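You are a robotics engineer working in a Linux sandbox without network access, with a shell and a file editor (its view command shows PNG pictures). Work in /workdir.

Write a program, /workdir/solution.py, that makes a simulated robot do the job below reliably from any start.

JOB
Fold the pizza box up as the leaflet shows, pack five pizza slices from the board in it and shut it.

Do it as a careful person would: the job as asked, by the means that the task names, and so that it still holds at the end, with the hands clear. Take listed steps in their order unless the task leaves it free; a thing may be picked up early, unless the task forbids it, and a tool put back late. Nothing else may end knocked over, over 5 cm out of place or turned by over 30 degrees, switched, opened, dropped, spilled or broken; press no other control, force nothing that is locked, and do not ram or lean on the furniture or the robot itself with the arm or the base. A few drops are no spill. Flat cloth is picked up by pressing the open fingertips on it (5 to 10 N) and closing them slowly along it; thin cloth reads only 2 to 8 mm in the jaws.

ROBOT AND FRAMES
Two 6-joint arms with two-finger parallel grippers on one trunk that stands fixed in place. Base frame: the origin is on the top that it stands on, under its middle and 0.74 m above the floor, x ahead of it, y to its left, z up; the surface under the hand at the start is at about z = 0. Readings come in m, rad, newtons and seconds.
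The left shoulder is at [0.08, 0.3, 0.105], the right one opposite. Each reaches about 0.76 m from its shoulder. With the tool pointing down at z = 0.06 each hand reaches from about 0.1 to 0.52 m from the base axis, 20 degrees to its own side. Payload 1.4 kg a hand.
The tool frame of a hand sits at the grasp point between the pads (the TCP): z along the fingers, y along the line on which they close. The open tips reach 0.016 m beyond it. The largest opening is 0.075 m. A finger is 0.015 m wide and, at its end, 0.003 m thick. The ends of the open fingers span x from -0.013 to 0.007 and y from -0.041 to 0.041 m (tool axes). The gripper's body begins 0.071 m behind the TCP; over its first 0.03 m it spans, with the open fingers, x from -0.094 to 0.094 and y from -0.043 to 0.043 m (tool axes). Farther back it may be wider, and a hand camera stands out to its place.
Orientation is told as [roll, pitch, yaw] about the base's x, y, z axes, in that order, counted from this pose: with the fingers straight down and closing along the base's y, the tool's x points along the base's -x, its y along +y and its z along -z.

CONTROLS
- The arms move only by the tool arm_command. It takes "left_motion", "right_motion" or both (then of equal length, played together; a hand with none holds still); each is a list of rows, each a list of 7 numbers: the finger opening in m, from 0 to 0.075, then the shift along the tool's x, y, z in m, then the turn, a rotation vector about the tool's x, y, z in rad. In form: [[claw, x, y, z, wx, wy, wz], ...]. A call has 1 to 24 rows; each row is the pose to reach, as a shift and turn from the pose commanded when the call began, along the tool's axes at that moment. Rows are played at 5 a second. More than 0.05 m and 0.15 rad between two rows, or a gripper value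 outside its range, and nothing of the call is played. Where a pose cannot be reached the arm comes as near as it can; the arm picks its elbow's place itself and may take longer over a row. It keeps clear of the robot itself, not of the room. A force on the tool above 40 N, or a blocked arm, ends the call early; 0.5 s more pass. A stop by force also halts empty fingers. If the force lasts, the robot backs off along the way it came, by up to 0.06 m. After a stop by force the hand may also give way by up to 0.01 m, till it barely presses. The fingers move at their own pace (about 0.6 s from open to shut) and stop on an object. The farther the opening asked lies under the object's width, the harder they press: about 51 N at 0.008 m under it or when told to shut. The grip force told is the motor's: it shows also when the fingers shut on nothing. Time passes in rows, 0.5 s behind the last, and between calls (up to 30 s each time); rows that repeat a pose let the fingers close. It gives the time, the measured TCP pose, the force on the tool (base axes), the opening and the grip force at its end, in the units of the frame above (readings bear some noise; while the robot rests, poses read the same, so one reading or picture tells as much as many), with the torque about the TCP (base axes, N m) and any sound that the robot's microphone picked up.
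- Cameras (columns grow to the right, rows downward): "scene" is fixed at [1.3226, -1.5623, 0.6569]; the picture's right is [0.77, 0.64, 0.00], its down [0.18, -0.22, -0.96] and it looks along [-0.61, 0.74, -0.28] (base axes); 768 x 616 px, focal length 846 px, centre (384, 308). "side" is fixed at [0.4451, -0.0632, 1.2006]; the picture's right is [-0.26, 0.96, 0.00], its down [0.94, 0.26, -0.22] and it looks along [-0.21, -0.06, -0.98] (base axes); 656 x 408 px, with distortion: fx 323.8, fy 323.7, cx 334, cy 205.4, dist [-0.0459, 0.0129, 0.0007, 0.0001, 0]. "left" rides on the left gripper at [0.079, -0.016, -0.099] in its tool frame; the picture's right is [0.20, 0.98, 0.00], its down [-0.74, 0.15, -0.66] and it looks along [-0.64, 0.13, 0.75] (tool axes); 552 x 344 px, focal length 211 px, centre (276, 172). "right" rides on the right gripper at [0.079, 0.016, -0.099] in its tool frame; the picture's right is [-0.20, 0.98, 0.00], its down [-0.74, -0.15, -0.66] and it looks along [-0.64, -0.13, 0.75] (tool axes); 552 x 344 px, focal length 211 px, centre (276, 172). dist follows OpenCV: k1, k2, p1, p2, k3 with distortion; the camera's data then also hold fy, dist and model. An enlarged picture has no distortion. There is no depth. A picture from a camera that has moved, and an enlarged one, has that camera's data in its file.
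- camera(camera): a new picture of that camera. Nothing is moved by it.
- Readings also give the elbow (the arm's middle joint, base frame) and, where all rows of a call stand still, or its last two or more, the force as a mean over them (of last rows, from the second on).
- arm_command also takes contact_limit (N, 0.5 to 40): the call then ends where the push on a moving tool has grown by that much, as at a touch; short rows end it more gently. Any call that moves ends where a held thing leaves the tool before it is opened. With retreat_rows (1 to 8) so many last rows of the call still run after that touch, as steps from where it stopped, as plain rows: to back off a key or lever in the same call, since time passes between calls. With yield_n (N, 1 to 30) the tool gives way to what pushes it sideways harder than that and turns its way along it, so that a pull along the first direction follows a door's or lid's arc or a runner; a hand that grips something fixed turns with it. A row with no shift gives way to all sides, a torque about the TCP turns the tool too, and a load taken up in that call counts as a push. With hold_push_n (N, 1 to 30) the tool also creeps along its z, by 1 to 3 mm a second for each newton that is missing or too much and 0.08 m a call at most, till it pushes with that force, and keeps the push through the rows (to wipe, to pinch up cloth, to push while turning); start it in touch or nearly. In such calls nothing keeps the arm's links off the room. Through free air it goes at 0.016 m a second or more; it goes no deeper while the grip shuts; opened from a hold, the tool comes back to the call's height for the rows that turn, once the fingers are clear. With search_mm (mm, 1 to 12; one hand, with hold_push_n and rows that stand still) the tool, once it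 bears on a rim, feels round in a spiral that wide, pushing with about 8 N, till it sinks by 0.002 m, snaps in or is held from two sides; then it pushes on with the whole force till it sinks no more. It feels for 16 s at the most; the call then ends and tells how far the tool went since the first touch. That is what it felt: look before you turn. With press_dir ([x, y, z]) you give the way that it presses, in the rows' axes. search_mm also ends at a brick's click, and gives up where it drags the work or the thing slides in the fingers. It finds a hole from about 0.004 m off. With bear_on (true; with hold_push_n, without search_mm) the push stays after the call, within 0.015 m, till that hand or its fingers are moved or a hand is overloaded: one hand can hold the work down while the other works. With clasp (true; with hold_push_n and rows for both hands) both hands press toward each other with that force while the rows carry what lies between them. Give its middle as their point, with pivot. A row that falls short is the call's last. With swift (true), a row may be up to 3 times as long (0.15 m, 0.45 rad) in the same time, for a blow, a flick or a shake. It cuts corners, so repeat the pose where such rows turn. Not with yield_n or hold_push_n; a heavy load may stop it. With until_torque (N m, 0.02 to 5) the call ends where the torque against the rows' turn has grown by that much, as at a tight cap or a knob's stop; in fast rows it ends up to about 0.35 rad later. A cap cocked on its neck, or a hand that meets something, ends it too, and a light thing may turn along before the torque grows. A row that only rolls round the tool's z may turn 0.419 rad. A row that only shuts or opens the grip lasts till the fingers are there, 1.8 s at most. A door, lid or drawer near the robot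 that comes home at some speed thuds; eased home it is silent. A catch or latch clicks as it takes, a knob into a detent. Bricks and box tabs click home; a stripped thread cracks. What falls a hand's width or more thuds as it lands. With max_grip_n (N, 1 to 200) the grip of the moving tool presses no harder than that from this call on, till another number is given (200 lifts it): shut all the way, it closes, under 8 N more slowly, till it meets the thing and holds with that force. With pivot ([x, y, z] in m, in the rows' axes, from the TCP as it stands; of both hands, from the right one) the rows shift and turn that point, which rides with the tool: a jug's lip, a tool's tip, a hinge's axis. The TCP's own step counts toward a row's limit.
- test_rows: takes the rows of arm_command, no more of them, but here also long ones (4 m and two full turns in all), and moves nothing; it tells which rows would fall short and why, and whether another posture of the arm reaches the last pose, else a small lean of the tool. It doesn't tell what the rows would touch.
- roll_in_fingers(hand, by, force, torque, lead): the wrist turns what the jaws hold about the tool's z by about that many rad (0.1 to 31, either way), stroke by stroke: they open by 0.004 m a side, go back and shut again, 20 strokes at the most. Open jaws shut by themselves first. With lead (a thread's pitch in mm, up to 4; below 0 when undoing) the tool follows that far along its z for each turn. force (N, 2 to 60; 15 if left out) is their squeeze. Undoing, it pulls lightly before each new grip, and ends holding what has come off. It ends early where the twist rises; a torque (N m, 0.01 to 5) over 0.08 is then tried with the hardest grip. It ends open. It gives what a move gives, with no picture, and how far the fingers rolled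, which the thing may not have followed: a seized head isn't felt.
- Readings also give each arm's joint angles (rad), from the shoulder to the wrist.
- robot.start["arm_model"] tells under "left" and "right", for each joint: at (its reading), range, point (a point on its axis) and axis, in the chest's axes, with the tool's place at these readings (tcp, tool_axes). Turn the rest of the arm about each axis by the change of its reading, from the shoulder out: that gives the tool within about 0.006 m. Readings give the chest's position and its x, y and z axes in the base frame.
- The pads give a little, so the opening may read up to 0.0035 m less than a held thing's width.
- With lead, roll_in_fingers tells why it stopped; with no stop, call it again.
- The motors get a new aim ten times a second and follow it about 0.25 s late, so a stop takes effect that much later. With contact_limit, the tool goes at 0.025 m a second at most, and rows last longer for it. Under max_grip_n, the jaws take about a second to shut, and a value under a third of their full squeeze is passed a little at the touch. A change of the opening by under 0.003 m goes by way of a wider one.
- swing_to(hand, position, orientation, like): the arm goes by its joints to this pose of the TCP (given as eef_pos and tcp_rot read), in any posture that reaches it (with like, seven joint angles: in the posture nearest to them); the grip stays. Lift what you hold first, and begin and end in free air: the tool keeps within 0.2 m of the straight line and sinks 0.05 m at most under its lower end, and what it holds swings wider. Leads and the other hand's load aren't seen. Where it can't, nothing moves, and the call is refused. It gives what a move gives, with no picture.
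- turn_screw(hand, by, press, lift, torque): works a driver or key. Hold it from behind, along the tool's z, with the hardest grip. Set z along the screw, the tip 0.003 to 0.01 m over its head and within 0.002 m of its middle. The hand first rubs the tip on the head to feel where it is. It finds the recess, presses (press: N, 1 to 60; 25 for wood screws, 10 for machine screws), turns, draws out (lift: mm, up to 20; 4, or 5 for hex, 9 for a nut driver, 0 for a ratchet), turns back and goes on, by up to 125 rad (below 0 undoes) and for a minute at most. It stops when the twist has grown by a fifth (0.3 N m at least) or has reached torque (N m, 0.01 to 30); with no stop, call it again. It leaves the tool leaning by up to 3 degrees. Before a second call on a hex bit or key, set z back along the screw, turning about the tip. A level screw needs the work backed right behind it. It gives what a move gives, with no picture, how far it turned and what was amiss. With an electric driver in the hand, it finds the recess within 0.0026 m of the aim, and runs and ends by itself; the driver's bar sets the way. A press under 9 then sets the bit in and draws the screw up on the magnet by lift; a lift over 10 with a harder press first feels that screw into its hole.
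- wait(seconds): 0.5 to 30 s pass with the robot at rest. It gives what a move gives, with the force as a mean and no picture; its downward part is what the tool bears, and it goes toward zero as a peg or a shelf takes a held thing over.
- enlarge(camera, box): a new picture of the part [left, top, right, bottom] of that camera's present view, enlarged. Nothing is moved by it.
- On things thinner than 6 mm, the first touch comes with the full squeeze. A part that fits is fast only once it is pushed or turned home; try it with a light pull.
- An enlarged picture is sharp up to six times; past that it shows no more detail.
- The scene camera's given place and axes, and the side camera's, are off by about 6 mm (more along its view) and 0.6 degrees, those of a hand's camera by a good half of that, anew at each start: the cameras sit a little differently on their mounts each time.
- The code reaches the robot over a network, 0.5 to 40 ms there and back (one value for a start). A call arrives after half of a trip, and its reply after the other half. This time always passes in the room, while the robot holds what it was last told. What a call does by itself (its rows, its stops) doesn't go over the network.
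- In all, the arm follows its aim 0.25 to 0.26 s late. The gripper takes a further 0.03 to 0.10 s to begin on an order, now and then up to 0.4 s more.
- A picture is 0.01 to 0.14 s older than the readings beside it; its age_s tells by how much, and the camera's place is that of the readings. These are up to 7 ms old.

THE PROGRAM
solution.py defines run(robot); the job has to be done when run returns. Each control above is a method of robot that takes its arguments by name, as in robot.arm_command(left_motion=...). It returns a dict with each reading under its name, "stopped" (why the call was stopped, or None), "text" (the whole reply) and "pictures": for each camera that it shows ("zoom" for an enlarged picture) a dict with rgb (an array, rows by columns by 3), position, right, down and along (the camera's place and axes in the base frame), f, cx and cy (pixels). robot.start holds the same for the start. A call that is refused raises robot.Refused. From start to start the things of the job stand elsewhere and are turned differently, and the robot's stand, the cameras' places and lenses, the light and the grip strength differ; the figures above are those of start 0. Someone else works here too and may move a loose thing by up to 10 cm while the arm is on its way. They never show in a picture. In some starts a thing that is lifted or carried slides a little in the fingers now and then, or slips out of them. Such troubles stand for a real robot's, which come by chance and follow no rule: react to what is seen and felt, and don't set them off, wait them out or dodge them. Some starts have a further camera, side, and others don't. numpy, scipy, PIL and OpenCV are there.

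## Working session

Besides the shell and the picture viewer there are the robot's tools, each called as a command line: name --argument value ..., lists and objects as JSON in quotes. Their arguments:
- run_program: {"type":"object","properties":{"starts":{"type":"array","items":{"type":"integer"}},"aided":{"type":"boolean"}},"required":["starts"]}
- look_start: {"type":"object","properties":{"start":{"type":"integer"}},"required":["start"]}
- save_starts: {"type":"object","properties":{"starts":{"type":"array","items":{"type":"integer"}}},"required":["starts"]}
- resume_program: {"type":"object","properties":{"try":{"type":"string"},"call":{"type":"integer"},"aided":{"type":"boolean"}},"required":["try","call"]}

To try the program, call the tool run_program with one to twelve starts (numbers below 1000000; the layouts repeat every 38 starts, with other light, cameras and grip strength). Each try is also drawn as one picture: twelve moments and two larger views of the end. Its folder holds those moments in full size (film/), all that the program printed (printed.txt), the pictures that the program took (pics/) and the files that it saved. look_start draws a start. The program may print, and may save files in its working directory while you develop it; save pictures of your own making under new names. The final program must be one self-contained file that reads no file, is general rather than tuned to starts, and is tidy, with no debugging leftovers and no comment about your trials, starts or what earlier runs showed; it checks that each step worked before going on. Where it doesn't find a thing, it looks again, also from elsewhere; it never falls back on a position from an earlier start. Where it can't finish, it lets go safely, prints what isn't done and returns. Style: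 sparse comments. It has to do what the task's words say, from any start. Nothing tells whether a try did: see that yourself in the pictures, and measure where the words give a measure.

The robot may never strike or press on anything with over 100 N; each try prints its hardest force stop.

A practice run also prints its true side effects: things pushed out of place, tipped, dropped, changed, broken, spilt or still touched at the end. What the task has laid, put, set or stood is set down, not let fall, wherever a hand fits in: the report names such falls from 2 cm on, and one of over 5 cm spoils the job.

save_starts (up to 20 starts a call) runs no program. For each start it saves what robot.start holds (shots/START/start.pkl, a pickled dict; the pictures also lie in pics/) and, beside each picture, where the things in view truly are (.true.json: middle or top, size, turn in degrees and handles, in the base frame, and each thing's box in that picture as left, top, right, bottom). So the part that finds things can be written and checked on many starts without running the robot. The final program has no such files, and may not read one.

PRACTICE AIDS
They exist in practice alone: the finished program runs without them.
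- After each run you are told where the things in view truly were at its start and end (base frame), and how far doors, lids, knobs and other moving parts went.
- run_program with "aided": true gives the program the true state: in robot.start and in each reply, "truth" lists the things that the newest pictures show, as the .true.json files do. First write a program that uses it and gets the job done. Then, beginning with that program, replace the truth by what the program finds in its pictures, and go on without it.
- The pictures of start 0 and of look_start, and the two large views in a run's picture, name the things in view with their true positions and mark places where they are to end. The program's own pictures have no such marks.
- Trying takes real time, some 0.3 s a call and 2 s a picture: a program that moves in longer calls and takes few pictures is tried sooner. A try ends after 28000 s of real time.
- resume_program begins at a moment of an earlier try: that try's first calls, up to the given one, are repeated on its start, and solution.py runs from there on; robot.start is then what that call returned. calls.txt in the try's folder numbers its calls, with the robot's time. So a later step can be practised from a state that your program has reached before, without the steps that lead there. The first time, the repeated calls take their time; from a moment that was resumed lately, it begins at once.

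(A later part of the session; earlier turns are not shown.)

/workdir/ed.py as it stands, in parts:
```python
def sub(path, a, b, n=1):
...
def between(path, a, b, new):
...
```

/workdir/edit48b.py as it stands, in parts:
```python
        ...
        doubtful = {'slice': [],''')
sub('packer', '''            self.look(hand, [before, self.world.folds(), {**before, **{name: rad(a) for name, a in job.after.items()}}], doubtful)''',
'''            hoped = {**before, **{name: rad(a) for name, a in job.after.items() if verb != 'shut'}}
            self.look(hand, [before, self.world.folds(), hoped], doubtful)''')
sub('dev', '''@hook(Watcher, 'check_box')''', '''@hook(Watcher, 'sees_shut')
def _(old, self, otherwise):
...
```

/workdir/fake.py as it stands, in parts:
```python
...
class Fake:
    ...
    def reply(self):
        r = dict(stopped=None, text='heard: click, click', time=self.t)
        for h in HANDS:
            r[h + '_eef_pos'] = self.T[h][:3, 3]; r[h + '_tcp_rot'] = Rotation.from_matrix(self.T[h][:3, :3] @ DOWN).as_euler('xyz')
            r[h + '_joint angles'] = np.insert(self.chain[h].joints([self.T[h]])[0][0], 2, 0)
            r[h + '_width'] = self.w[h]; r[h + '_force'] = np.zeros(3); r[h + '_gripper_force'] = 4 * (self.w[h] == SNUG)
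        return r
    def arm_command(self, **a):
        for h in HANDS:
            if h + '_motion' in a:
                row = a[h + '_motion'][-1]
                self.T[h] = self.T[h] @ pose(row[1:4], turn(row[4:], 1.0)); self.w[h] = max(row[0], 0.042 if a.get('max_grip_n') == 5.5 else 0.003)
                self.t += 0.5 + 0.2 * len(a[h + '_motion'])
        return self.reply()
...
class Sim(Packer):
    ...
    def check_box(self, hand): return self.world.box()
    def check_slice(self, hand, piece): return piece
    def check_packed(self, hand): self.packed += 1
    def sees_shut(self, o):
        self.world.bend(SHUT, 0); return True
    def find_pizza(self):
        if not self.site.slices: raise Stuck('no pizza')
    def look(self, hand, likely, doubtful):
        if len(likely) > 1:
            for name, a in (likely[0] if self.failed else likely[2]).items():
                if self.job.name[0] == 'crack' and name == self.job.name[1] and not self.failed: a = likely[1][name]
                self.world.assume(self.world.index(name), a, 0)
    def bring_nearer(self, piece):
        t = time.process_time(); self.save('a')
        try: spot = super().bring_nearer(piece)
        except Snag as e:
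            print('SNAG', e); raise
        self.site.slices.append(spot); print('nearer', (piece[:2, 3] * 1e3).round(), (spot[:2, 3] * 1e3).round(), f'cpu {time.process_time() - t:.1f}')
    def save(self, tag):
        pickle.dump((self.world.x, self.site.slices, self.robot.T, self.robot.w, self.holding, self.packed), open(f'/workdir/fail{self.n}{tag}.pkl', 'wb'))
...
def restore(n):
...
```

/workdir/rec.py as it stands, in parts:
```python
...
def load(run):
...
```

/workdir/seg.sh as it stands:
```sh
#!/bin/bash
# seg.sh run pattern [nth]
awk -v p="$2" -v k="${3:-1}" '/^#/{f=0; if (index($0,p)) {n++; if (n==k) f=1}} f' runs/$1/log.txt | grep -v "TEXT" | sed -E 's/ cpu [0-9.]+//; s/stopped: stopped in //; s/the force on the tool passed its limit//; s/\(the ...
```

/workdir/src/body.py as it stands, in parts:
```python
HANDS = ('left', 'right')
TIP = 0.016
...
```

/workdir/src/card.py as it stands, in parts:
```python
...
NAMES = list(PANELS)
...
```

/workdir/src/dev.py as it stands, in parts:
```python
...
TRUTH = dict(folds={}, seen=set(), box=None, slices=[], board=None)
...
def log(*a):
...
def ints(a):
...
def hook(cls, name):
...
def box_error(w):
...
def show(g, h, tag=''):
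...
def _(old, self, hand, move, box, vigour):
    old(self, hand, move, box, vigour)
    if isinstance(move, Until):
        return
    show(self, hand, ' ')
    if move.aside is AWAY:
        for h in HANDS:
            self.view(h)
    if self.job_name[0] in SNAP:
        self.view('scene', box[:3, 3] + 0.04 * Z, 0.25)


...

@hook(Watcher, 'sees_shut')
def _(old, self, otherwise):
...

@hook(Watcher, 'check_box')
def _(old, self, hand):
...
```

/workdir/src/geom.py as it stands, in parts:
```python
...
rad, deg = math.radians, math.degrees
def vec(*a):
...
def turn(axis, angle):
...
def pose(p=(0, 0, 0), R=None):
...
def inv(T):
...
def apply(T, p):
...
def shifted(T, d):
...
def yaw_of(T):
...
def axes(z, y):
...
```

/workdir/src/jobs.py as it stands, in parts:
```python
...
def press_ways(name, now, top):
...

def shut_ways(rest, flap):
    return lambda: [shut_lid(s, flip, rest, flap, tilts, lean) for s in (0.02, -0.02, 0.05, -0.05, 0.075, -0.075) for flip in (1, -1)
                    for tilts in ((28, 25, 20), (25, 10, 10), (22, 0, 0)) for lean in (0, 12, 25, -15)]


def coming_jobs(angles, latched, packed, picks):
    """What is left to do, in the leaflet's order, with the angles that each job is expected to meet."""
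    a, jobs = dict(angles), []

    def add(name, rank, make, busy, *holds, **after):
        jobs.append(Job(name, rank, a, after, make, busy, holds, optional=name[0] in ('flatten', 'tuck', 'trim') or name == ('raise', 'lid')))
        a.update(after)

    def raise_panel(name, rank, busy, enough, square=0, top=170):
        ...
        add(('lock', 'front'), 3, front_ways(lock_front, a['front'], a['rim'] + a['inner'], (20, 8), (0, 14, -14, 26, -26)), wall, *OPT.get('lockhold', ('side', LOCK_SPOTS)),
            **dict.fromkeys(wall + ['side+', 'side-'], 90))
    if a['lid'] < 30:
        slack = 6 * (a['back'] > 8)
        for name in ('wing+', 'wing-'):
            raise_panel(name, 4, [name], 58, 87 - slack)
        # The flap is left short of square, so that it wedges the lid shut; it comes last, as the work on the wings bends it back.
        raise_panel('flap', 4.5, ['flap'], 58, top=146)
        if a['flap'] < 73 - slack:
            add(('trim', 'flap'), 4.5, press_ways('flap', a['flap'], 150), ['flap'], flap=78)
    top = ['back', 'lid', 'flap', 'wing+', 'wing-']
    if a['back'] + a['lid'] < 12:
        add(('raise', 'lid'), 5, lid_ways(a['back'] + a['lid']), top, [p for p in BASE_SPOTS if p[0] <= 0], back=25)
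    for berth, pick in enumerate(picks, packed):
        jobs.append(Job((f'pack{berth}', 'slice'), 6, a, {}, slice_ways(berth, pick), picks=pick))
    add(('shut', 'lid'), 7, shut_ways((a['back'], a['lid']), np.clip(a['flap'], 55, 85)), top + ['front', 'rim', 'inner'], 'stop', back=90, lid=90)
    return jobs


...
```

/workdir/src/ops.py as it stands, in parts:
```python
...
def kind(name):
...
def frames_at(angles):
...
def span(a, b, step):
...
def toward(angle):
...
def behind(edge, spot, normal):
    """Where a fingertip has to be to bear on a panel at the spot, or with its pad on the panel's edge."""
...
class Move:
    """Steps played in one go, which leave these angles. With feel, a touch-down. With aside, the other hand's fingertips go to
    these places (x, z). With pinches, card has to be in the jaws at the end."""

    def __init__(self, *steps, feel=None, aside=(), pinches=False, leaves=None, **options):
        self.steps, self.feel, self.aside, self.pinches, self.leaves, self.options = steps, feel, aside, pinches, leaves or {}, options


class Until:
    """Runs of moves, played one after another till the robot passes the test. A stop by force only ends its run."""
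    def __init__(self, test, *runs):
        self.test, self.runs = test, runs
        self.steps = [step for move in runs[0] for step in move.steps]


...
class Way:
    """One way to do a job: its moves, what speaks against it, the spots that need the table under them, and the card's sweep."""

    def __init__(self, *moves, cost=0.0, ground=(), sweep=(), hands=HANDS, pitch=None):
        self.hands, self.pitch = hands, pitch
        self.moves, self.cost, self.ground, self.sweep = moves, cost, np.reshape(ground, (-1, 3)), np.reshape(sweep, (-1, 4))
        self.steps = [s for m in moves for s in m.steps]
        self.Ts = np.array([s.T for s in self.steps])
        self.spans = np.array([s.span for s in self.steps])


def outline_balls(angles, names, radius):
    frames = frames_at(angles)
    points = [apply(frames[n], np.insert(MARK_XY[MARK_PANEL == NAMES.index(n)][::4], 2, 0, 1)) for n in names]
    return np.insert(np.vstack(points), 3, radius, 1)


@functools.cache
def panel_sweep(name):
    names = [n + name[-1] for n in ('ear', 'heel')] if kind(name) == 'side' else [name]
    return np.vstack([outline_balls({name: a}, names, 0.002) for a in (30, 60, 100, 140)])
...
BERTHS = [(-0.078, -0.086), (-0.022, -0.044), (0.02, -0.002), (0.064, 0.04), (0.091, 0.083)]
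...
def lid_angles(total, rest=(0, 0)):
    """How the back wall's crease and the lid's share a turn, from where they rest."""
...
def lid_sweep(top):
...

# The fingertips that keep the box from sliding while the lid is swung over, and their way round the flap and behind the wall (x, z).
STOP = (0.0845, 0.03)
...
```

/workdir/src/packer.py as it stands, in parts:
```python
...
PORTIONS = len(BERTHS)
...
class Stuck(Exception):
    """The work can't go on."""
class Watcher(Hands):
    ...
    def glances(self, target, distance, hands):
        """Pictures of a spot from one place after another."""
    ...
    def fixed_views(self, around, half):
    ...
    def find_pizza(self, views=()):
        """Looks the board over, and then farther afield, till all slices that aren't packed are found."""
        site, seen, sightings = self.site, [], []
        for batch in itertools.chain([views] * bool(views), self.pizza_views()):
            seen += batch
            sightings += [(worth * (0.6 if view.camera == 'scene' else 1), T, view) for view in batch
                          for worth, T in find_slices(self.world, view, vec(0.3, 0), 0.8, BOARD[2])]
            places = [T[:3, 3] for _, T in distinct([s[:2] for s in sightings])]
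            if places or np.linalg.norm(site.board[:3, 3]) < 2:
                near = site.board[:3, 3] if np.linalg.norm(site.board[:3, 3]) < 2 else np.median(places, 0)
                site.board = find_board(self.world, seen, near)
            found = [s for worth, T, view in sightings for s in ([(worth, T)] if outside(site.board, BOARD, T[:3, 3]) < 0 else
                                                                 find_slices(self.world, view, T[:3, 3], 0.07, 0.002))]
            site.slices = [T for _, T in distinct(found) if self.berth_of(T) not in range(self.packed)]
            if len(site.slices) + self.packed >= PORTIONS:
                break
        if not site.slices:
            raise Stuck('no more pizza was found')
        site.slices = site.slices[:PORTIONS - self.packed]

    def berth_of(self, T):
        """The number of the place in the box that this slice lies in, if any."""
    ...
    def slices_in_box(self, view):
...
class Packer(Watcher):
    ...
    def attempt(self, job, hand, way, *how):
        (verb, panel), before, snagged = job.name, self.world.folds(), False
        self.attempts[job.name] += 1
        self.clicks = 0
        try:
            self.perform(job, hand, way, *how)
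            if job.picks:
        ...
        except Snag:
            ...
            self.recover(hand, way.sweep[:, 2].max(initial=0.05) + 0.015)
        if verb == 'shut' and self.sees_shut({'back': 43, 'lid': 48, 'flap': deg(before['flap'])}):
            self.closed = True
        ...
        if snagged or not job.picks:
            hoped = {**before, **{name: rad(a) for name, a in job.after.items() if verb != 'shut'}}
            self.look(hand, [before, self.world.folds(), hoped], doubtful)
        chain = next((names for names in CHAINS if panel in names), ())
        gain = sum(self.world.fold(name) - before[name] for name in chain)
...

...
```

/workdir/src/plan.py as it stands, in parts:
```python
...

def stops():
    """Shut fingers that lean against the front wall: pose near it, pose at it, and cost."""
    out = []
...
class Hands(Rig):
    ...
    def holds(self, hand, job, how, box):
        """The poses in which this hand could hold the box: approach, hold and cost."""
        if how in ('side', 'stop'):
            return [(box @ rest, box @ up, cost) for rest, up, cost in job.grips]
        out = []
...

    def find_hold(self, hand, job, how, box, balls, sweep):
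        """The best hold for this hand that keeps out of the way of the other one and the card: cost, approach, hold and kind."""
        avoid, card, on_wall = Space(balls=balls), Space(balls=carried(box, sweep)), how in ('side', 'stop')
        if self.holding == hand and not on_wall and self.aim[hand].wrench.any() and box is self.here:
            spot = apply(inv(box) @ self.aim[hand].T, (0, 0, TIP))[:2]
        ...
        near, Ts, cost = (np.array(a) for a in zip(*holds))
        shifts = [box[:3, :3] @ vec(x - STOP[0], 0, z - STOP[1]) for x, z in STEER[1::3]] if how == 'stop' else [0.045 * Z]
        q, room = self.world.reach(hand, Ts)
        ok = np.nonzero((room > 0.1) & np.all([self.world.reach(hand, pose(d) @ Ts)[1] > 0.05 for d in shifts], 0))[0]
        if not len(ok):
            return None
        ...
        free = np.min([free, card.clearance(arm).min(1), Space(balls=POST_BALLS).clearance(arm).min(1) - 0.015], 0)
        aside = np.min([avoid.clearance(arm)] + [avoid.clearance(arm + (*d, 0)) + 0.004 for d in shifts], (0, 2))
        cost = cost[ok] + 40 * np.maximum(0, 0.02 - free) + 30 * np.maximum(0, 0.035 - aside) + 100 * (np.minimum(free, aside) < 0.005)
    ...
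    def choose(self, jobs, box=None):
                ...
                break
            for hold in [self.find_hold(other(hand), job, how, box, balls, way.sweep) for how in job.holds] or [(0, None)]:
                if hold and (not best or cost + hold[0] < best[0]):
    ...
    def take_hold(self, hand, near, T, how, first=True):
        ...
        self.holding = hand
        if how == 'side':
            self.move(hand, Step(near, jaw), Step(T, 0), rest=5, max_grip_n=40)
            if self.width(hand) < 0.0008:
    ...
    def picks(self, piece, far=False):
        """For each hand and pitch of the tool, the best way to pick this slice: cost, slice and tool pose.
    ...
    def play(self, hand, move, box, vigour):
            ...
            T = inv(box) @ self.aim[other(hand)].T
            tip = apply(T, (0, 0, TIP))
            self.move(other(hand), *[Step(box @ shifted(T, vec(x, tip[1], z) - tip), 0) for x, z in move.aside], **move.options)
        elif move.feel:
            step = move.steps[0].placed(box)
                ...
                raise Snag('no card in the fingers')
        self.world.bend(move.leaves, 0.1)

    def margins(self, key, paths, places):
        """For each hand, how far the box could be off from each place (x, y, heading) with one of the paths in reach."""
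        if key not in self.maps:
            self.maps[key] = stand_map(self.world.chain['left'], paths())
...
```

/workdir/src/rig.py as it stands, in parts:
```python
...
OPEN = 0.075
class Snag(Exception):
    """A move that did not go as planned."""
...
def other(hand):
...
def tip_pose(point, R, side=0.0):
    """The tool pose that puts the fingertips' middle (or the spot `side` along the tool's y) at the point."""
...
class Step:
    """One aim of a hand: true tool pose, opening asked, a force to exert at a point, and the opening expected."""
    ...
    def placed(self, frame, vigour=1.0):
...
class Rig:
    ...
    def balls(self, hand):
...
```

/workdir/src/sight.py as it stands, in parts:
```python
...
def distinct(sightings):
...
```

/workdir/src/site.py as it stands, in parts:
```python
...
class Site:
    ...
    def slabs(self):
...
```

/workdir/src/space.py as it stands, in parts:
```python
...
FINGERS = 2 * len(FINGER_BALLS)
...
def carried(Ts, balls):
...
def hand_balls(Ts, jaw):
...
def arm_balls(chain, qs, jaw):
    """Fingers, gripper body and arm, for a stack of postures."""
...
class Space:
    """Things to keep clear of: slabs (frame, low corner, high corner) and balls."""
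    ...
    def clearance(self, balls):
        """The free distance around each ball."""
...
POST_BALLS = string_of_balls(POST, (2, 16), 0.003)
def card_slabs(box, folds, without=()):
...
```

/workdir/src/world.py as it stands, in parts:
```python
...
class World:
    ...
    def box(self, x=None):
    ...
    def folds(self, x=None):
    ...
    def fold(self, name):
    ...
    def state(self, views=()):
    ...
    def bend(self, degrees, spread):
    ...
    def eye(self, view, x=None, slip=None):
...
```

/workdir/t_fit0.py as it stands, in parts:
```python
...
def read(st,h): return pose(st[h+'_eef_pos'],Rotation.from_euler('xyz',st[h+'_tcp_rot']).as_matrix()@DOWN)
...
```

```bash
cd /workdir && sed -n '/^def settle/,$p' src/sight.py; python3 - <<'E'
import json,glob
for n in range(20):
    sl=set()
    for f in glob.glob(f'shots/{n}/pics/*.true.json'):
        for t in json.load(open(f))['things']:
            if t['name']=='pizza slice': sl.add(tuple(t['centre']))
    print(len(sl),end=' ')
E
for d in runs/04[789]_start*; do echo -n "$(basename $d) "; awk '/^#/{if(n)printf "%d ",n; n=0} /in box/{n++} END{print ""}' $d/log.txt; done
```

```text
def settle(world, views, known=NAMES):
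    """Fits the box to the views, leaving out those that don't agree with it. Gives the ones that do, and their merit."""
    before = world.state(views)
    while views:
        world.fit(views, known)
        merit = [world.merit(view, known) for view in views]
        if min(merit) > 0:
            return views, sum(merit)
        world.restore(before)
        views = [view for view, m in zip(views, merit) if m > min(merit)]
    return [], 0


def best_of(world, views, attempts):
    """Tries each of these: a shift of the box, how far it may be off, and the panels to go by. Keeps the best fit."""
    before, results = world.state(views), []
    for move, shift, known in attempts:
        world.x[:3] += move
        world.loosen(shift, 4 * shift)
        results.append((*settle(world, views, known), world.state(views)))
        world.restore(before)
    good, merit, state = max(results, key=lambda r: r[1])
    if good:
        world.restore(state)
    return good, merit


ROUND_ABOUT = [vec(0.07 * math.cos(a), 0.07 * math.sin(a), 0) for a in np.radians(np.arange(0, 360, 60))] + [0.3 * Z, -0.3 * Z]


def study(world, views, likely, doubtful, wide=False):
    """Finds the box in the views and reads the doubtful folds, given sets of likely angles.
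    Gives how sure each chain of folds is, or None if the box wasn't found."""
    chains = [names for names in CHAINS if set(names) & set(doubtful)]
    known = [name for name in NAMES if name not in branch(*sum(chains, ()))]
    good, merit = best_of(world, views, [(0, 0.008, known)])
    if merit < 80 or len(good) < len(views):
        good, merit = best_of(world, views, [(0, 0.008 * (not good), known), (0, 0.008, NAMES), (0, 0.025, known)])
    for moves, choices in (([0], (NAMES, lying(world.folds()))), (ROUND_ABOUT * wide, (known,)), (ROUND_ABOUT * wide, (NAMES,))):
        if moves and not good:
            good = best_of(world, views, [(move, 0.03, panels) for move in moves for panels in choices])[0]
    if not good:
        return None
    odds, sure = dict(zip(NAMES, world.agreement(good, known))), {}
    todo = [names for names in CHAINS if names in chains or sum(odds[name] for name in names) < -12]
    for k, names in enumerate(todo):
        if names[0] in LOCKED and locked(world.folds()) and not (names == CHAINS[0] and names in chains):
            continue
        cases, before = fold_cases(names), world.state()
        off = np.min([np.abs(np.cumsum(cases - [folds[name] for name in names], 1)).max(1) for folds in likely], 0)
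        unread = branch(*sum((later for later in todo[k + 1:] if later in chains), ()))
        sure[names] = world.read(good, names, cases, -np.minimum(off / 0.2, 5), [name for name in NAMES if name not in unread])
        world.scores[names] = world.last
        if names not in chains and sure[names] < 0.9:
            world.restore(before)
        if locked(world.folds()):
            world.latch()
    if todo:
        world.fit(good)
    return sure
5 5 5 5 5 5 5 5 5 5 5 5 5 5 5 5 5 5 5 5 047_start0 1 1 1 1 1 
047_start10 1 1 1 1 1 
047_start12 1 1 1 1 1 
047_start14 1 1 1 1 1 
047_start17 1 1 1 1 1 
047_start19 1 1 1 1 1 
047_start2 1 1 1 1 1 
047_start3 1 1 1 1 1 
047_start44 1 1 1 1 1 
047_start5 1 2 2 1 1 
047_start8 
047_start9 
048_start39 1 1 1 1 3 
048_start42 1 1 1 1 1 
048_start45 1 1 1 1 1 
048_start46 1 1 1 1 1 
048_start47 1 1 1 1 1 
048_start48 1 1 1 1 1 
048_start49 1 1 1 1 1 
048_start51 
048_start53 1 1 1 1 1 
048_start54 1 1 1 1 1 
048_start55 1 1 1 1 1 
048_start56 1 1 1 1 1 
049_start20 3 1 3 3 3 
049_start21 3 3 1 1 1 
049_start22 3 
049_start23 
049_start24 3 3 1 1 1 
049_start25 1 1 3 1 3 
049_start26 1 
049_start27 
049_start42 
049_start47 3 3 1 1 1 
049_start51 1 1 1 
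049_start56 
```

```bash
cd /workdir && for r in 048_start39 049_start25 049_start47 048_start53; do echo $r; ./seg.sh $r shut 1 | head -22 | cut -c1-120; done
```

```text
048_start39
# ('shut', 'lid') right cost 1.1 call 666 t=1285
  hold l tip=87,26,25 w=0 e=1,1,-0 F=-0,1,0 g=41 
   check 1 moved 2,0,-0 err 3,1,1
  r tip=-247,-66,59 w=75 e=-1,0,0 F=-0,-0,1 g=0 
  r tip=12,-63,162 w=75 e=0,1,1 F=2,-3,3 g=1 box=259,-126,2 -256 t0 lid=24
  r tip=61,-63,102 w=75 e=0,2,1 F=0,0,2 g=0 box=259,-127,2 -256 t0 lid=68
  r tip=61,-64,101 w=75 e=0,1,1 F=0,0,2 g=0 box=261,-131,2 -255 t0 flap=94 lid=75
  r tip=63,-63,95 w=75 e=0,1,1 F=1,-1,3 g=0 box=262,-132,2 -255 t0 flap=92 lid=78
  r tip=63,-63,94 w=75 e=0,2,1 F=1,-1,3 g=0 box=263,-134,2 -255 t0 lid=80
  r tip=65,-62,86 w=75 e=-0,2,0 F=2,-2,4 g=0 lid=83
  r tip=65,-62,85 w=75 e=-0,2,0 F=1,-0,2 g=0 
  r tip=66,-59,59 w=74 e=-1,3,0 F=-2,-2,19 g=0 flap=86 lid=94
  r tip=69,-70,72 w=74 e=1,0,-0 F=0,1,-2 g=0 
  r tip=60,-71,102 w=74 e=0,-0,-0 F=-0,0,-1 g=0 
   sees_shut True [301, 926] lid 93 true [20, 94, 86] err 2,-0,0
  r tip=46,-79,134 w=74 e=1,-1,-1 F=-0,0,-0 g=0 
   sees_shut True [0, 906] lid 93 true [20, 94, 86] err 2,-1,0
DONE
real 2480 sim 1351
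049_start25
# ('shut', 'lid') right cost 0.6 call 628 t=1004
  hold l tip=86,-48,34 w=0 e=0,-0,-0 F=-1,-0,1 g=41 
   check 1 moved 1,7,-0 err -2,2,-0
  r tip=-252,53,46 w=75 e=-0,-0,1 F=0,-1,0 g=0 
  r tip=9,57,163 w=75 e=0,1,1 F=-1,-4,-1 g=0 box=235,72,2 -261 t0 lid=22
  r tip=60,54,99 w=75 e=-0,0,1 F=1,-0,1 g=0 lid=68
  r tip=60,53,98 w=75 e=-0,-0,0 F=1,-0,2 g=0 box=236,68,2 -264 t0 flap=99
  r tip=61,53,94 w=75 e=-0,0,0 F=2,-0,2 g=0 flap=97 lid=71
  r tip=62,54,93 w=75 e=-0,0,0 F=1,0,2 g=0 lid=73
  r tip=62,53,90 w=75 e=-0,-0,0 F=0,-1,6 g=0 box=236,67,2 -264 t0 flap=94 lid=75
  r tip=62,54,89 w=75 e=-0,0,0 F=0,-1,3 g=0 
  r tip=63,54,85 w=75 e=-0,0,0 F=-1,-0,4 g=0 lid=79
  r tip=62,54,85 w=75 e=-0,0,0 F=1,-3,3 g=0 flap=96
  r tip=63,54,72 w=75 e=-1,-0,0 F=0,-1,4 g=0 box=236,66,2 -264 t0 flap=92 lid=87
  r tip=64,54,72 w=75 e=-1,-0,0 F=0,-0,4 g=0 
  r tip=60,54,57 w=75 e=-2,-0,0 F=-1,-2,12 g=0 flap=85 lid=95
  r tip=67,51,72 w=75 e=-0,-0,0 F=0,1,-0 g=0 
  r tip=60,52,102 w=75 e=-0,-0,-0 F=-0,1,-2 g=0 
   sees_shut True [0, 488] lid 94 true [16, 95, 85] err -1,-1,-0
  r tip=46,48,131 w=75 e=1,-1,-1 F=0,-0,-1 g=0 
   sees_shut True [0, 511] lid 94 true [16, 95, 85] err -2,-2,-0
DONE
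049_start47
# ('shut', 'lid') right cost 1.1 call 689 t=1204
  hold l tip=85,26,32 w=0 e=0,0,-0 F=-5,2,-0 g=44 
   check 1 moved 0,-2,0 err 11,1,0
  r tip=-249,83,54 w=75 e=-0,-0,0 F=-0,-1,0 g=0 
  r tip=5,87,157 w=75 e=0,1,1 F=-0,-3,2 g=1 box=480,-165,3 83 t1 lid=22
  r tip=60,85,97 w=75 e=-0,1,1 F=-1,-2,2 g=0 box=480,-165,2 83 t0 lid=69
  r tip=58,82,97 w=74 e=-1,0,0 F=-1,-3,3 g=1 box=480,-175,1 77 t0 flap=97
  r tip=60,85,92 w=75 e=-0,1,1 F=1,-1,2 g=0 box=478,-177,2 78 t0 flap=93 lid=76
  r tip=60,85,92 w=75 e=-0,1,1 F=0,-1,3 g=0 box=477,-178,1 78 t0 flap=95
  r tip=61,85,88 w=75 e=-0,1,1 F=-0,-1,4 g=0 box=477,-178,2 78 t0 lid=79
  r tip=62,84,86 w=75 e=-1,1,0 F=-0,-1,1 g=1 lid=82
  r tip=62,84,84 w=75 e=-0,1,0 F=1,-0,4 g=0 box=478,-179,2 78 t0 
  r tip=62,84,83 w=75 e=-0,1,0 F=1,-2,3 g=0 lid=83
  r tip=64,84,73 w=75 e=-1,1,0 F=-0,-1,6 g=0 flap=99 lid=88
  r tip=64,84,72 w=75 e=-1,1,0 F=1,-1,3 g=0 flap=90
  r tip=62,89,57 w=74 e=-1,2,0 F=-2,-1,17 g=0 box=476,-179,2 78 t0 flap=87 lid=93
  r tip=67,79,71 w=74 e=0,-0,0 F=0,0,-2 g=0 
  r tip=60,79,103 w=74 e=-0,-0,-1 F=-1,-1,-2 g=0 
   sees_shut True [0, 952] lid 92 true [19, 93, 87] err 10,1,-0
  r tip=51,76,132 w=74 e=0,-1,-1 F=-0,0,-1 g=0 
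   sees_shut True [0, 1070] lid 92 true [19, 93, 87] err 9,1,-0
DONE
048_start53
# ('shut', 'lid') right cost 0.5 call 568 t=1113
  hold l tip=87,52,28 w=0 e=1,0,-0 F=-1,3,0 g=30 
   check 1 moved 1,-1,-0 err -7,-2,0
  r tip=-250,-14,53 w=75 e=-0,0,1 F=-1,1,0 g=0 
  r tip=14,-12,170 w=75 e=0,1,1 F=-0,-3,2 g=0 box=314,-153,2 87 t0 lid=24
  r tip=61,-12,104 w=75 e=1,1,1 F=-1,-0,2 g=0 box=314,-153,2 88 t0 lid=67
  r tip=60,-13,104 w=75 e=0,1,0 F=-0,-1,0 g=0 box=317,-164,2 -269 t0 flap=79 lid=75
  r tip=63,-13,96 w=75 e=0,1,0 F=-2,-1,-0 g=0 flap=70 lid=78
  r tip=63,-14,96 w=75 e=0,1,0 F=-3,-2,-0 g=0 box=317,-166,2 -269 t0 lid=81
  r tip=62,-12,88 w=75 e=0,1,0 F=-0,-1,3 g=0 flap=68
  r tip=63,-12,88 w=75 e=0,1,1 F=0,-1,2 g=0 
  r tip=66,-11,64 w=74 e=-0,2,0 F=-0,-1,25 g=0 flap=3 lid=89
  r tip=67,-14,72 w=75 e=0,1,-0 F=-1,-1,-2 g=0 box=318,-166,2 -269 t0 flap=23 lid=87
  r tip=61,-19,104 w=75 e=0,-0,-0 F=2,1,-0 g=0 lid=76
   sees_shut False [325, 100] lid 76 true [18, 76, 23] err -9,-1,-0
  r tip=65,-19,103 w=75 e=0,0,-0 F=-3,-1,-1 g=0 
  r tip=65,-19,103 w=75 e=0,0,-0 F=-2,-1,-1 g=0 
  r tip=64,-19,103 w=75 e=0,0,-0 F=-2,0,-1 g=0 box=321,-181,2 -265 t0 flap=48
  r tip=66,-16,97 w=75 e=0,1,0 F=0,0,2 g=0 flap=37 lid=80
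  r tip=65,-16,96 w=75 e=-0,1,0 F=-0,-0,0 g=0 flap=40 lid=82 wing+=88
  r tip=66,-13,87 w=75 e=-0,1,0 F=-0,-1,0 g=0 flap=37
  r tip=66,-13,87 w=75 e=-0,1,0 F=-0,-1,2 g=0 
```

```bash
cd /workdir; cat t_fl.py | head -20; python3 t_fl.py 049 2>&1 | tail -14; python3 t_ang.py 2>&1 | tail -12; grep -n "GRIPPER" src/*.py | head -3
```

```text
import re,glob,sys
for f in sorted(sum([glob.glob(f'runs/{r}_start*/log.txt') for r in sys.argv[1:]],[])):
    out=[];job=None;true=None;est=None
    for l in open(f):
        if l.startswith('#'):
            if job and 'flap' in job: out.append(f"{job.split(chr(39))[1]}{job.split(') ')[1][0]} T{true} E{est}")
            elif job and 'raise' in job and 'lid' in job: out.append(f"lid T{true} E{est}")
            job=l
            if 'shut' in l and 'drag' not in l: out.append(f"SHUT T{true} E{est}"); break
        m=re.search(r' flap=(-?\d+)',l)
        if m:
            if l.strip().startswith('look'): est=m.group(1)
            else: true=m.group(1)
    print(f[5:16],' ; '.join(out))
049_start20 dragf TNone ENone ; dragf TNone ENone ; pryl T14 E13 ; pryl T41 E42 ; pressl T69 E68 ; triml T78 E77 ; lid T78 E77 ; lid T78 E79 ; lid T78 E79 ; SHUT T78 E79
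049_start21 pryr T5 E5 ; pryr T33 E32 ; pryr T75 E75 ; lid T75 E78 ; SHUT T75 E75
049_start22 pryr T8 E9 ; pryr T38 E39 ; pressr T37 E36 ; pressr T70 E68 ; trimr T76 E74 ; lid T76 E74 ; lid T76 E74
049_start23 
049_start24 pryr T4 E4 ; pryr T35 E36 ; pressr T69 E69 ; trimr T72 E69 ; trimr T73 E72 ; lid T73 E72 ; lid T73 E72 ; lid T73 E75 ; SHUT T73 E72
049_start25 pryr T15 E15 ; pryr T42 E42 ; pressr T72 E71 ; trimr T79 E79 ; lid T79 E79 ; SHUT T79 E79
049_start26 pryr T4 ENone ; pryr T33 E32 ; pryr T72 E71 ; trimr T72 E71 ; trimr T72 E71 ; lid T72 E71 ; lid T72 E71 ; lid T72 E71
049_start27 
049_start42 pryr T16 E16 ; pryr T44 E44 ; pressr T74 E73 ; lid T74 E73 ; lid T74 E73 ; trimr T81 E81 ; lid T81 E81
049_start47 pryr T10 E11 ; pryr T41 E42 ; pressr T72 E72 ; trimr T81 E81 ; lid T81 E81 ; lid T81 E83 ; SHUT T81 E83
049_start51 pryr TNone ENone ; pryr T7 E7 ; pryr T35 E35 ; pressr T49 E49 ; pressr T67 E67 ; trimr T70 E67 ; trimr T81 E81 ; lid T81 E81 ; lid T81 E81 ; lid T81 E81
049_start56 pryl T12 E12 ; pryl T42 E43 ; pressl T71 E71 ; triml T78 E78 ; lid T78 E78 ; lid T78 E78
src/body.py:14:RAIL, MOTOR, MOUNT = (block(*corners) for corners in GRIPPER[1:])
src/kin.py:4:GRIPPER = np.array([((-50, -45, -54), (7, 45, 16)), ((-94, -47, -75), (7, 47, -54)), ((-94, -33, -200), (-12, 33, -75)),
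src/kin.py:94:            apart = np.linalg.norm(np.maximum(np.maximum(GRIPPER[:, 0] - spot, spot - GRIPPER[:, 1]), 0), axis=2).min(1)
```

```bash
cd /workdir && grep -v TEXT runs/049_start23/log.txt | awk '/raise., .front/{f=1} f' | grep -E "^#|SNAG|look|STUCK" | cut -c1-150 | tail -32; grep -v TEXT runs/049_start27/log.txt | cut -c1-150 | head -12
```

```text
# ('drag', 'box') for ('raise', 'front') call 261 t=459 cpu 82
   look 308,-335,99 err -4,10,-0 -> inner=3 
# ('raise', 'front') left cost 0.0 call 268 t=481 cpu 93
   look 308,-335,99 err -4,10,-0 -> front=17 inner=-0 rim=24 
# ('raise', 'front') left cost 0.0 call 282 t=510 cpu 94
   look 308,-335,99 err -4,9,-0 -> front=34 inner=7 
# ('drag', 'box') for ('lock', 'front') call 291 t=521 cpu 100
SNAG no place for the box
# ('drag', 'box') for ('lock', 'front') call 291 t=521 cpu 111
SNAG no place for the box
# ('drag', 'box') for ('lock', 'front') call 291 t=521 cpu 122
SNAG no place for the box
# ('drag', 'box') for ('lock', 'front') call 291 t=521 cpu 134
SNAG no place for the box
STUCK the step "lock front" did not succeed
variant 4 {'no_side': 1, 'limit': 1700} /workdir/runs/049_start27
   pizza 5 calls 0 board 393,84 err 8,-7 [12, 12, 12, 12, 12]
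   pizza 5 calls 3 board 405,84 err 20,-7 [12, 12, 12, 12, 12]
   study ri 
   look 385,-362,93 err 5,-3,-0 ->  
# ('drag', 'box') for ('pry', 'side+') call 40 t=78 cpu 6
SNAG no wall to drag the box by
# ('drag', 'box') for ('pry', 'side+') call 40 t=78 cpu 7
SNAG no wall to drag the box by
# ('drag', 'box') for ('pry', 'side+') call 40 t=78 cpu 8
SNAG no wall to drag the box by
# ('drag', 'box') for ('pry', 'side+') call 40 t=78 cpu 8
```

```bash
cd /workdir && cp -r src old/src_w21 && cat > edit51.py <<'E'
from ed import *
between('ops', "# The fingertips that keep the box from sliding", None, '''# Places of the other hand's shut fingers while the lid is shut: x and z of the tips, the tilt, and the push downward.
STOP, CLEAR = (0.0845, 0.03, 48, 0), (0.115, 0.035, 48, 0)
OVER = [(0.1, 0.066, 48, 0), (0.064, 0.064, 48, 0)]
AWAY = [(0.065, 0.06, 44, 0), (0.078, 0.07, 48, 0), (0.125, 0.075, 48, 0)]
AJAR, TUCKED, SHUT = {'back': 86, 'lid': 61}, {'back': 86, 'lid': 88, 'flap': 93}, {'back': 88, 'lid': 93, 'flap': 93}


def aside_step(T, x, z, tilt, press):
    R = turn(Y, rad(tilt) - math.atan2(-T[0, 2], -T[2, 2])) @ T[:3, :3]
    return Step(tip_pose(vec(x, apply(T, (0, 0, TIP))[1], z), R), 0, -press * Z)


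def shoehorn(tilt, press):
    """The fingers bear on the front wall's top and reach down behind it, as a slide for the flap."""
    x, _, z = vec(0.0713, 0, 0.053) + 0.013 * toward(270 - tilt) + 0.0057 * toward(180 - tilt)
    return x, z, tilt, press


def shut_lid(s, flip, rest, flap, tilts, lean):
    """The rear finger swings the lid over. The other hand keeps the box from sliding, then leads the flap in behind the front wall."""
    def lid_spot(total, reach):
        return apply(frames_at(lid_angles(total, rest))['lid'], (-0.1282 - reach, s, 0))

    def pushing(total, force=2, jaw=OPEN, off=0.0):
        tilt = np.interp(total, (40, 100, 155), tilts)
        R = turn(X, -flip * rad(lean)) @ turn(Y, -rad(tilt)) @ axes(-Z, flip * X)
        # The flap's tip must stay short of the front finger, or the lid wedges between the jaws.
        most = (0.061 - 0.041 * toward(180 - total - flap) @ toward(tilt)) / max(0.1, toward(180 - total) @ toward(tilt))
        reach = max(0.1495 - most, np.interp(total - rest[1], (60, 92), (0.123, 0.088)), np.interp(total, (95, 140), (0.088, 0.122)))
        rear = behind(lid_spot(total, 0.1495), lid_spot(total, reach), toward(tilt))
        rear -= np.interp(total, (0, 60), (0.012, 0)) * Z
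        rear += max(0, 0.004 - rear[2]) * Z + off * toward(np.interp(total, (90, 150), (180, 110)))
        return Step(tip_pose(rear, R, -flip * jaw / 2), jaw, force * toward(90 - total), rear)

    def lower(*stages, pace=0.005, **options):
        return Move(*[pushing(total, force, 0.0) for total, force in stages], pace=pace, **options)

    def stays(angles):
        return lambda rig, hand: rig.sees_lid(angles, {'back': 85, 'lid': 73, 'flap': flap})

    first, rest = min(sum(rest), 145), np.minimum(rest, (60, 55))
    near = pushing(first, 0, off=0.022)
    free = min(Space(card_slabs(np.eye(4), {**{n: rad(a) for n, a in lid_angles(t, rest).items()}, 'flap': rad(flap)}))
               .clearance(hand_balls(pushing(t).T, OPEN)[FINGERS:]).min() for t in span(max(first, 60), 160, 15))
    return Way(Move(Step(shifted(near.T, -0.05 * near.T[:3, 2]), OPEN)),
               Move(near, rest=1),
               Move(*map(pushing, span(first, max(first, 120), 6)), pace=0.018, leaves=lid_angles(120)),
               Move(*[pushing(t, 3) for t in span(max(first, 120), 148, 5)[1:]], pace=0.012, leaves=AJAR),
               Move(aside=[CLEAR]),
               Move(pushing(156, 3), *[pushing(163, 2, jaw) for jaw in span(OPEN, 0, 0.007)], pace=0.01, rest=1),
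               lower((155, 2), (147, 2), pace=0.01, rest=1, sight=True),
               Move(aside=[*OVER, shoehorn(48, 5)], pace=0.012, rest=1),
               lower((150, 3)), Move(aside=[shoehorn(39, 5)], twist=0.06),
               lower((154, 3)), Move(aside=[shoehorn(30, 4)], twist=0.06),
               lower((160, 6), (167, 7), rest=1), Move(aside=[shoehorn(44, 2)], twist=0.08),
               lower((172, 6), rest=1), Move(aside=AWAY, pace=0.01),
               Until(stays(TUCKED), [lower((175, 4), (175, 4), (170, 0)), lower((157, 0), pace=0.01, rest=3)]),
               Until(stays(SHUT), [lower((170, 0), pace=0.015), lower((180, 12), pace=0.004, rest=15),
                                   lower((180, 0), (175, 0), pace=0.003), lower((157, 0), pace=0.01, rest=3)]),
               Move(pushing(157, 0, 0.0, 0.03)),
               cost=abs(lean) / 40 + abs(s) * 8 + (25 - tilts[1]) / 40 + (100 * max(0, 0.015 - free) if free > 0.004 else np.inf),
               sweep=lid_sweep(160), line=s)
''')
sub('ops', '''With aside, the other hand's fingertips go to
    these places (x, z). With pinches, card has to be in the jaws at the end."""

    def __init__(self, *steps, feel=None, aside=(), pinches=False, leaves=None, **options):
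        self.steps, self.feel, self.aside, self.pinches, self.leaves, self.options = steps, feel, aside, pinches, leaves or {}, options
''', '''With aside, the other hand goes to these places.
    With pinches, card has to be in the jaws at the end. With sight, the box is then located anew."""

    def __init__(self, *steps, feel=None, aside=(), pinches=False, sight=False, leaves=None, **options):
        self.steps, self.leaves, self.options = steps, leaves or {}, options
        self.feel, self.aside, self.pinches, self.sight = feel, aside, pinches, sight
''')
sub('ops', '''        self.test, self.runs = test, runs
''', '''        self.test, self.runs, self.aside = test, runs, ()
''')
sub('ops', '''hands=HANDS, pitch=None):
        self.hands, self.pitch = hands, pitch
''', '''hands=HANDS, pitch=None, line=0.0):
        self.hands, self.pitch, self.line = hands, pitch, line
''')
sub('ops', '''        self.spans = np.array([s.span for s in self.steps])
''', '''        self.spans = np.array([s.span for s in self.steps])

    def company(self):
        """For each place of the other hand, the numbers of the steps that this one is at meanwhile."""
        out, place, n = collections.defaultdict(list), STOP, 0
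        for move in self.moves:
            for place in move.aside:
                out[place].append(n - 1)
            out[place] += range(n, n + len(move.steps))
            n += len(move.steps)
        return out
''')
between('plan', "def stops():", "@functools.cache\ndef slice_grips", '''def stops(line=0.0):
    """Shut fingers that lean against the front wall: pose near it, pose at it, and cost."""
    out = []
    for s, flip, lean in itertools.product((0, 0.02, -0.02), (1, -1), (0, 15, -15)):
        T = aside_step(tip_pose((line + s) * Y, turn(X, rad(lean)) @ axes(-Z, flip * X)), *STOP).T
        out.append((shifted(T, 0.012 * X), T, abs(lean) / 40 + 25 * abs(s)))
    return out


''')
sub('plan', '''        if how in ('side', 'stop'):
            return [(box @ rest''', '''        if how == 'side':
            return [(box @ rest''')
between('plan', "    def find_hold(", "        if self.holding == hand and not on_wall", '''    def find_stop(self, hand, box, balls, way):
        """The best pose for this hand at the front wall, if it can do its part in shutting the lid from there."""
        near, Ts, cost = (np.array(a) for a in zip(*stops(way.line)))
        things, free, room = Space(self.site.slabs(), POST_BALLS + (0, 0, 0, 0.015)), np.ones(len(Ts)), np.ones(len(Ts))
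        for place, rows in way.company().items():
            q, spare = self.world.reach(hand, [box @ aside_step(T, *place).T for T in Ts])
            room = np.minimum(room, spare)
            ok = (room > 0.07) & (free > 0.005)
            if not ok.any():
                return None
            arm = arm_balls(self.world.chain[hand], q[ok], 0.0)
            free[ok] = np.min([free[ok], things.clearance(arm).min(1), Space(balls=balls[rows]).clearance(arm).min(1)], 0)
        cost += 30 * np.maximum(0, 0.02 - free) + 4 * np.maximum(0, 0.2 - room) + 100 * ~(ok & (free > 0.005))
        i = np.argmin(cost)
        return (cost[i], box @ near[i], box @ Ts[i], 'stop') if cost[i] < 50 else None

    def find_hold(self, hand, job, how, box, balls, way):
        """The best hold for this hand that keeps out of the way of the other one and the card: cost, approach, hold and kind."""
        if how == 'stop':
            return self.find_stop(hand, box, balls, way)
        avoid, card, on_wall = Space(balls=balls), Space(balls=carried(box, way.sweep)), how == 'side'
''')
between('plan', "        shifts = [box[:3, :3] @ vec(x - STOP[0]", "        if not len(ok):", '''        q, room = self.world.reach(hand, Ts)
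        ok = np.nonzero((room > 0.1) & (self.world.reach(hand, pose(0.045 * Z) @ Ts)[1] > 0.05))[0]
''')
sub('plan', "np.min([avoid.clearance(arm)] + [avoid.clearance(arm + (*d, 0)) + 0.004 for d in shifts], (0, 2))", "np.minimum(avoid.clearance(arm), avoid.clearance(arm + (0, 0, 0.045, 0)) + 0.004).min(1)")
sub('plan', "job, how, box, balls, way.sweep) for how", "job, how, box, balls, way) for how")
sub('plan', '''            tip = apply(T, (0, 0, TIP))
            self.move(other(hand), *[Step(box @ shifted(T, vec(x, tip[1], z) - tip), 0) for x, z in move.aside], **move.options)
''', '''            self.move(other(hand), *[aside_step(T, *place).placed(box) for place in move.aside], **move.options)
''')
sub('plan', '''        self.world.bend(move.leaves, 0.1)
''', '''        self.world.bend(move.leaves, 0.1)
        if move.sight:
            self.follow_box()
            box[:2] = self.world.box()[:2]
''')
between('jobs', "def shut_ways(", "def coming_jobs", '''def shut_ways(rest, flap):
    return lambda: [shut_lid(s, flip, rest, flap, tilts, lean) for s in (0, 0.03, -0.03, 0.06, -0.06) for flip in (1, -1)
                    for tilts in ((28, 25, 31), (25, 10, 27)) for lean in (0, 12, 25, -15)]


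''')
sub('jobs', "a['flap'] < 73 - slack", "a['flap'] < 69 - slack")
sub('jobs', "press_ways('flap', a['flap'], 150)", "press_ways('flap', a['flap'], 148)")
between('packer', "    def sees_shut(", "    def look(", '''    def lid_views(self):
        return [self.view(hand) for hand in HANDS] + self.fixed_views(self.world.box()[:3, 3] + 0.06 * Z, 0.28)

    def follow_box(self):
        views, before = self.lid_views(), self.world.state()
        if best_of(self.world, views, [(0, shift, NAMES) for shift in (0.005, 0.012, 0.025)])[1] < 100:
            self.world.restore(before)

    def lid_down(self, angles):
        back, lid = (deg(self.world.fold(name)) for name in ('back', 'lid'))
        return abs(back - angles['back']) < 8 and back + lid > angles['back'] + angles['lid'] - 7

    def sees_lid(self, hoped, otherwise, least=100):
        """Whether the pictures show the lid down at the hoped angles rather than at the other ones."""
        w, views, fits = self.world, self.lid_views(), []
        before = w.state(views)
        for angles in (otherwise, hoped):
            w.restore(before)
            w.bend(angles, 0.06)
            merit = best_of(w, views, [(0, 0.005, NAMES), (0, 0.015, NAMES)])[1]
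            fits.append((merit * (self.lid_down(hoped) == (angles is hoped)), w.state()))
        down = bool(fits[1][0] > 1.3 * fits[0][0] + least)
        w.restore(fits[down][1])
        return down

''')
sub('packer', "if verb == 'shut' and self.sees_shut({'back': 43, 'lid': 48, 'flap': deg(before['flap'])}):", "if verb == 'shut' and not snagged and self.sees_lid(SHUT, {'back': 43, 'lid': 48, 'flap': deg(before['flap'])}, 220):")
sub('packer', '''for name, a in job.after.items() if verb != 'shut'}}
            self.look(hand, [before, self.world.folds(), hoped], doubtful)
''', '''for name, a in job.after.items()}}
            self.look(hand, [before, self.world.folds(), hoped], doubtful)
        self.closed = verb == 'shut' and not snagged and self.lid_down(SHUT)
''')
sub('jobs', "'stop', back=90, lid=90)", "'stop', back=43, lid=40)")
sub('packer', '''        if not site.slices:
            raise Stuck('no more pizza was found')
        site.slices = site.slices[:PORTIONS - self.packed]
''', '''        if not site.slices and self.packed < PORTIONS:
            raise Stuck('no more pizza was found')
        count, site.slices = len(site.slices), site.slices[:PORTIONS - self.packed]
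        return count
''')
sub('packer', "till all slices that aren't packed are found.\"\"\"", "till all slices that aren't packed are found. Gives their number.\"\"\"")
between('packer', "    def check_packed(", "    def check_slice(", '''    def check_packed(self, hand):
        """Counts the slice just laid, unless it is seen to lie astray or outside the box."""
        found, berths, target = [], [], apply(self.world.box(), (0, BERTHS[self.packed][1] * 0.7, 0.02))
        for view in itertools.chain([self.view(hand)], itertools.islice(self.glances(target, 0.22, (hand, other(hand))), 2)):
            found = distinct(found + self.slices_in_box(view))
            berths = [self.berth_of(T) for _, T in found]
            if self.packed in berths:
                self.packed += 1
                return
        if any(berth not in range(self.packed) and self.picks(T) for berth, (_, T) in zip(berths, found)):
            raise Snag('the slice lies astray')
        self.packed += 1
        if self.packed + self.find_pizza() > PORTIONS:
            self.packed -= 1
            raise Snag('the slice was left behind')

''')
between('dev', "@hook(Watcher, 'sees_shut')", "@hook(Watcher, 'check_box')", '''_best_of, MERITS = best_of, []


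def best_of(*a):
    out = _best_of(*a)
    MERITS.append(round(out[1]))
    return out


@hook(Watcher, 'sees_lid')
def _(old, self, *a):
    shut = old(self, *a)
    log('   sees_shut', shut, MERITS[-2:], 'lid', ints([deg(self.world.fold(n)) for n in ('back', 'lid')]), 'true', [round(TRUTH['folds'].get(n, 0)) for n in ('back', 'lid', 'flap')], box_error(self.world))
    return shut


@hook(Watcher, 'follow_box')
def _(old, self):
    B = self.world.box()
    old(self)
    D = inv(B) @ self.world.box()
    log('   follow', MERITS[-1], 'moved', ints([*D[:2, 3] * 1e3, deg(yaw_of(D))]), 'lid', ints([deg(self.world.fold(n)) for n in ('back', 'lid', 'flap')]), box_error(self.world))


''')
sub('dev', '''    show(self, hand, ' ')
    if move.aside is AWAY:
        for h in HANDS:
            self.view(h)
''', '''    show(self, other(hand) if move.aside else hand, ' ')
''')
E
python3 edit51.py && cat ed.py && sed -i "s/; r\[h + '_gripper_force'\] = 4 \* (self.w\[h\] == SNUG)//; s/== 5.5 else/== SOFT_GRIP else/; s/    def sees_shut(self, o):/    def follow_box(self): pass\n    def sees_lid(self, *o):/" fake.py && cat fk.sh && cat > t_sh.py <<'E'
import sys; sys.argv=['x']
exec(open('fake.py').read().split("if __name__")[0])
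for flip in (1,-1):
  for tilts in ((28,25,31),(25,10,27)):
    way=shut_lid(0,flip,(30,0),75,tilts,0)
    print(flip,tilts,round(way.cost,2))
    for _,T,c in stops():
        if c==0:
            print('  ',[ (round(1e3*Space(balls=hand_balls(way.Ts[rows],way.spans[rows])).clearance(hand_balls(aside_step(T,*p).T,0.0)).min())) for p,rows in way.company().items()])
E
python3 t_sh.py
```

```text
def sub(path, a, b, n=1):
    path = '/workdir/src/' + path + '.py'
    s = open(path).read()
    assert s.count(a) >= 1, (path, a[:80])
    open(path, 'w').write(s.replace(a, b) if n == 0 else s.replace(a, b, n))
def between(path, a, b, new):
    path = '/workdir/src/' + path + '.py'
    s = open(path).read()
    i = s.index(a); j = s.index(b, i) if b else len(s)
    open(path, 'w').write(s[:i] + new + s[j:])
#!/bin/bash
for n in "$@"; do OMP_NUM_THREADS=1 timeout 900 python3 fake.py $n > f$n.txt 2>&1; done
1 (28, 25, 31) 0.0
   [43, 38, 89, 61, 55, 42, 24, 20, 20, 32, 79]
   [42, 37, 89, 61, 55, 42, 24, 20, 20, 32, 79]
1 (25, 10, 27) 0.84
   [35, 34, 88, 60, 55, 41, 23, 20, 20, 32, 79]
   [35, 34, 88, 60, 54, 41, 24, 20, 20, 32, 79]
-1 (28, 25, 31) 0.0
   [42, 37, 89, 61, 55, 42, 24, 20, 20, 32, 79]
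   [43, 38, 89, 61, 55, 42, 24, 20, 20, 32, 79]
-1 (25, 10, 27) 0.84
   [35, 34, 88, 60, 54, 41, 24, 20, 20, 32, 79]
   [35, 34, 88, 60, 55, 41, 23, 20, 20, 32, 79]
```

save_starts --starts '[20,21,22,23,24,25,26,27]'

```text
shots/20: start.pkl, pics/000_scene.true.json, pics/000_right.true.json, pics/000_left.true.json, pics/000_side.true.json
shots/21: start.pkl, pics/000_scene.true.json, pics/000_right.true.json, pics/000_left.true.json, pics/000_side.true.json
shots/22: start.pkl, pics/000_scene.true.json, pics/000_right.true.json, pics/000_left.true.json, pics/000_side.true.json
shots/23: start.pkl, pics/000_scene.true.json, pics/000_right.true.json, pics/000_left.true.json, pics/000_side.true.json
shots/24: start.pkl, pics/000_scene.true.json, pics/000_right.true.json, pics/000_left.true.json, pics/000_side.true.json
shots/25: start.pkl, pics/000_scene.true.json, pics/000_right.true.json, pics/000_left.true.json, pics/000_side.true.json
shots/26: start.pkl, pics/000_scene.true.json, pics/000_right.true.json, pics/000_left.true.json, pics/000_side.true.json
shots/27: start.pkl, pics/000_scene.true.json, pics/000_right.true.json, pics/000_left.true.json, pics/000_side.true.json
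```

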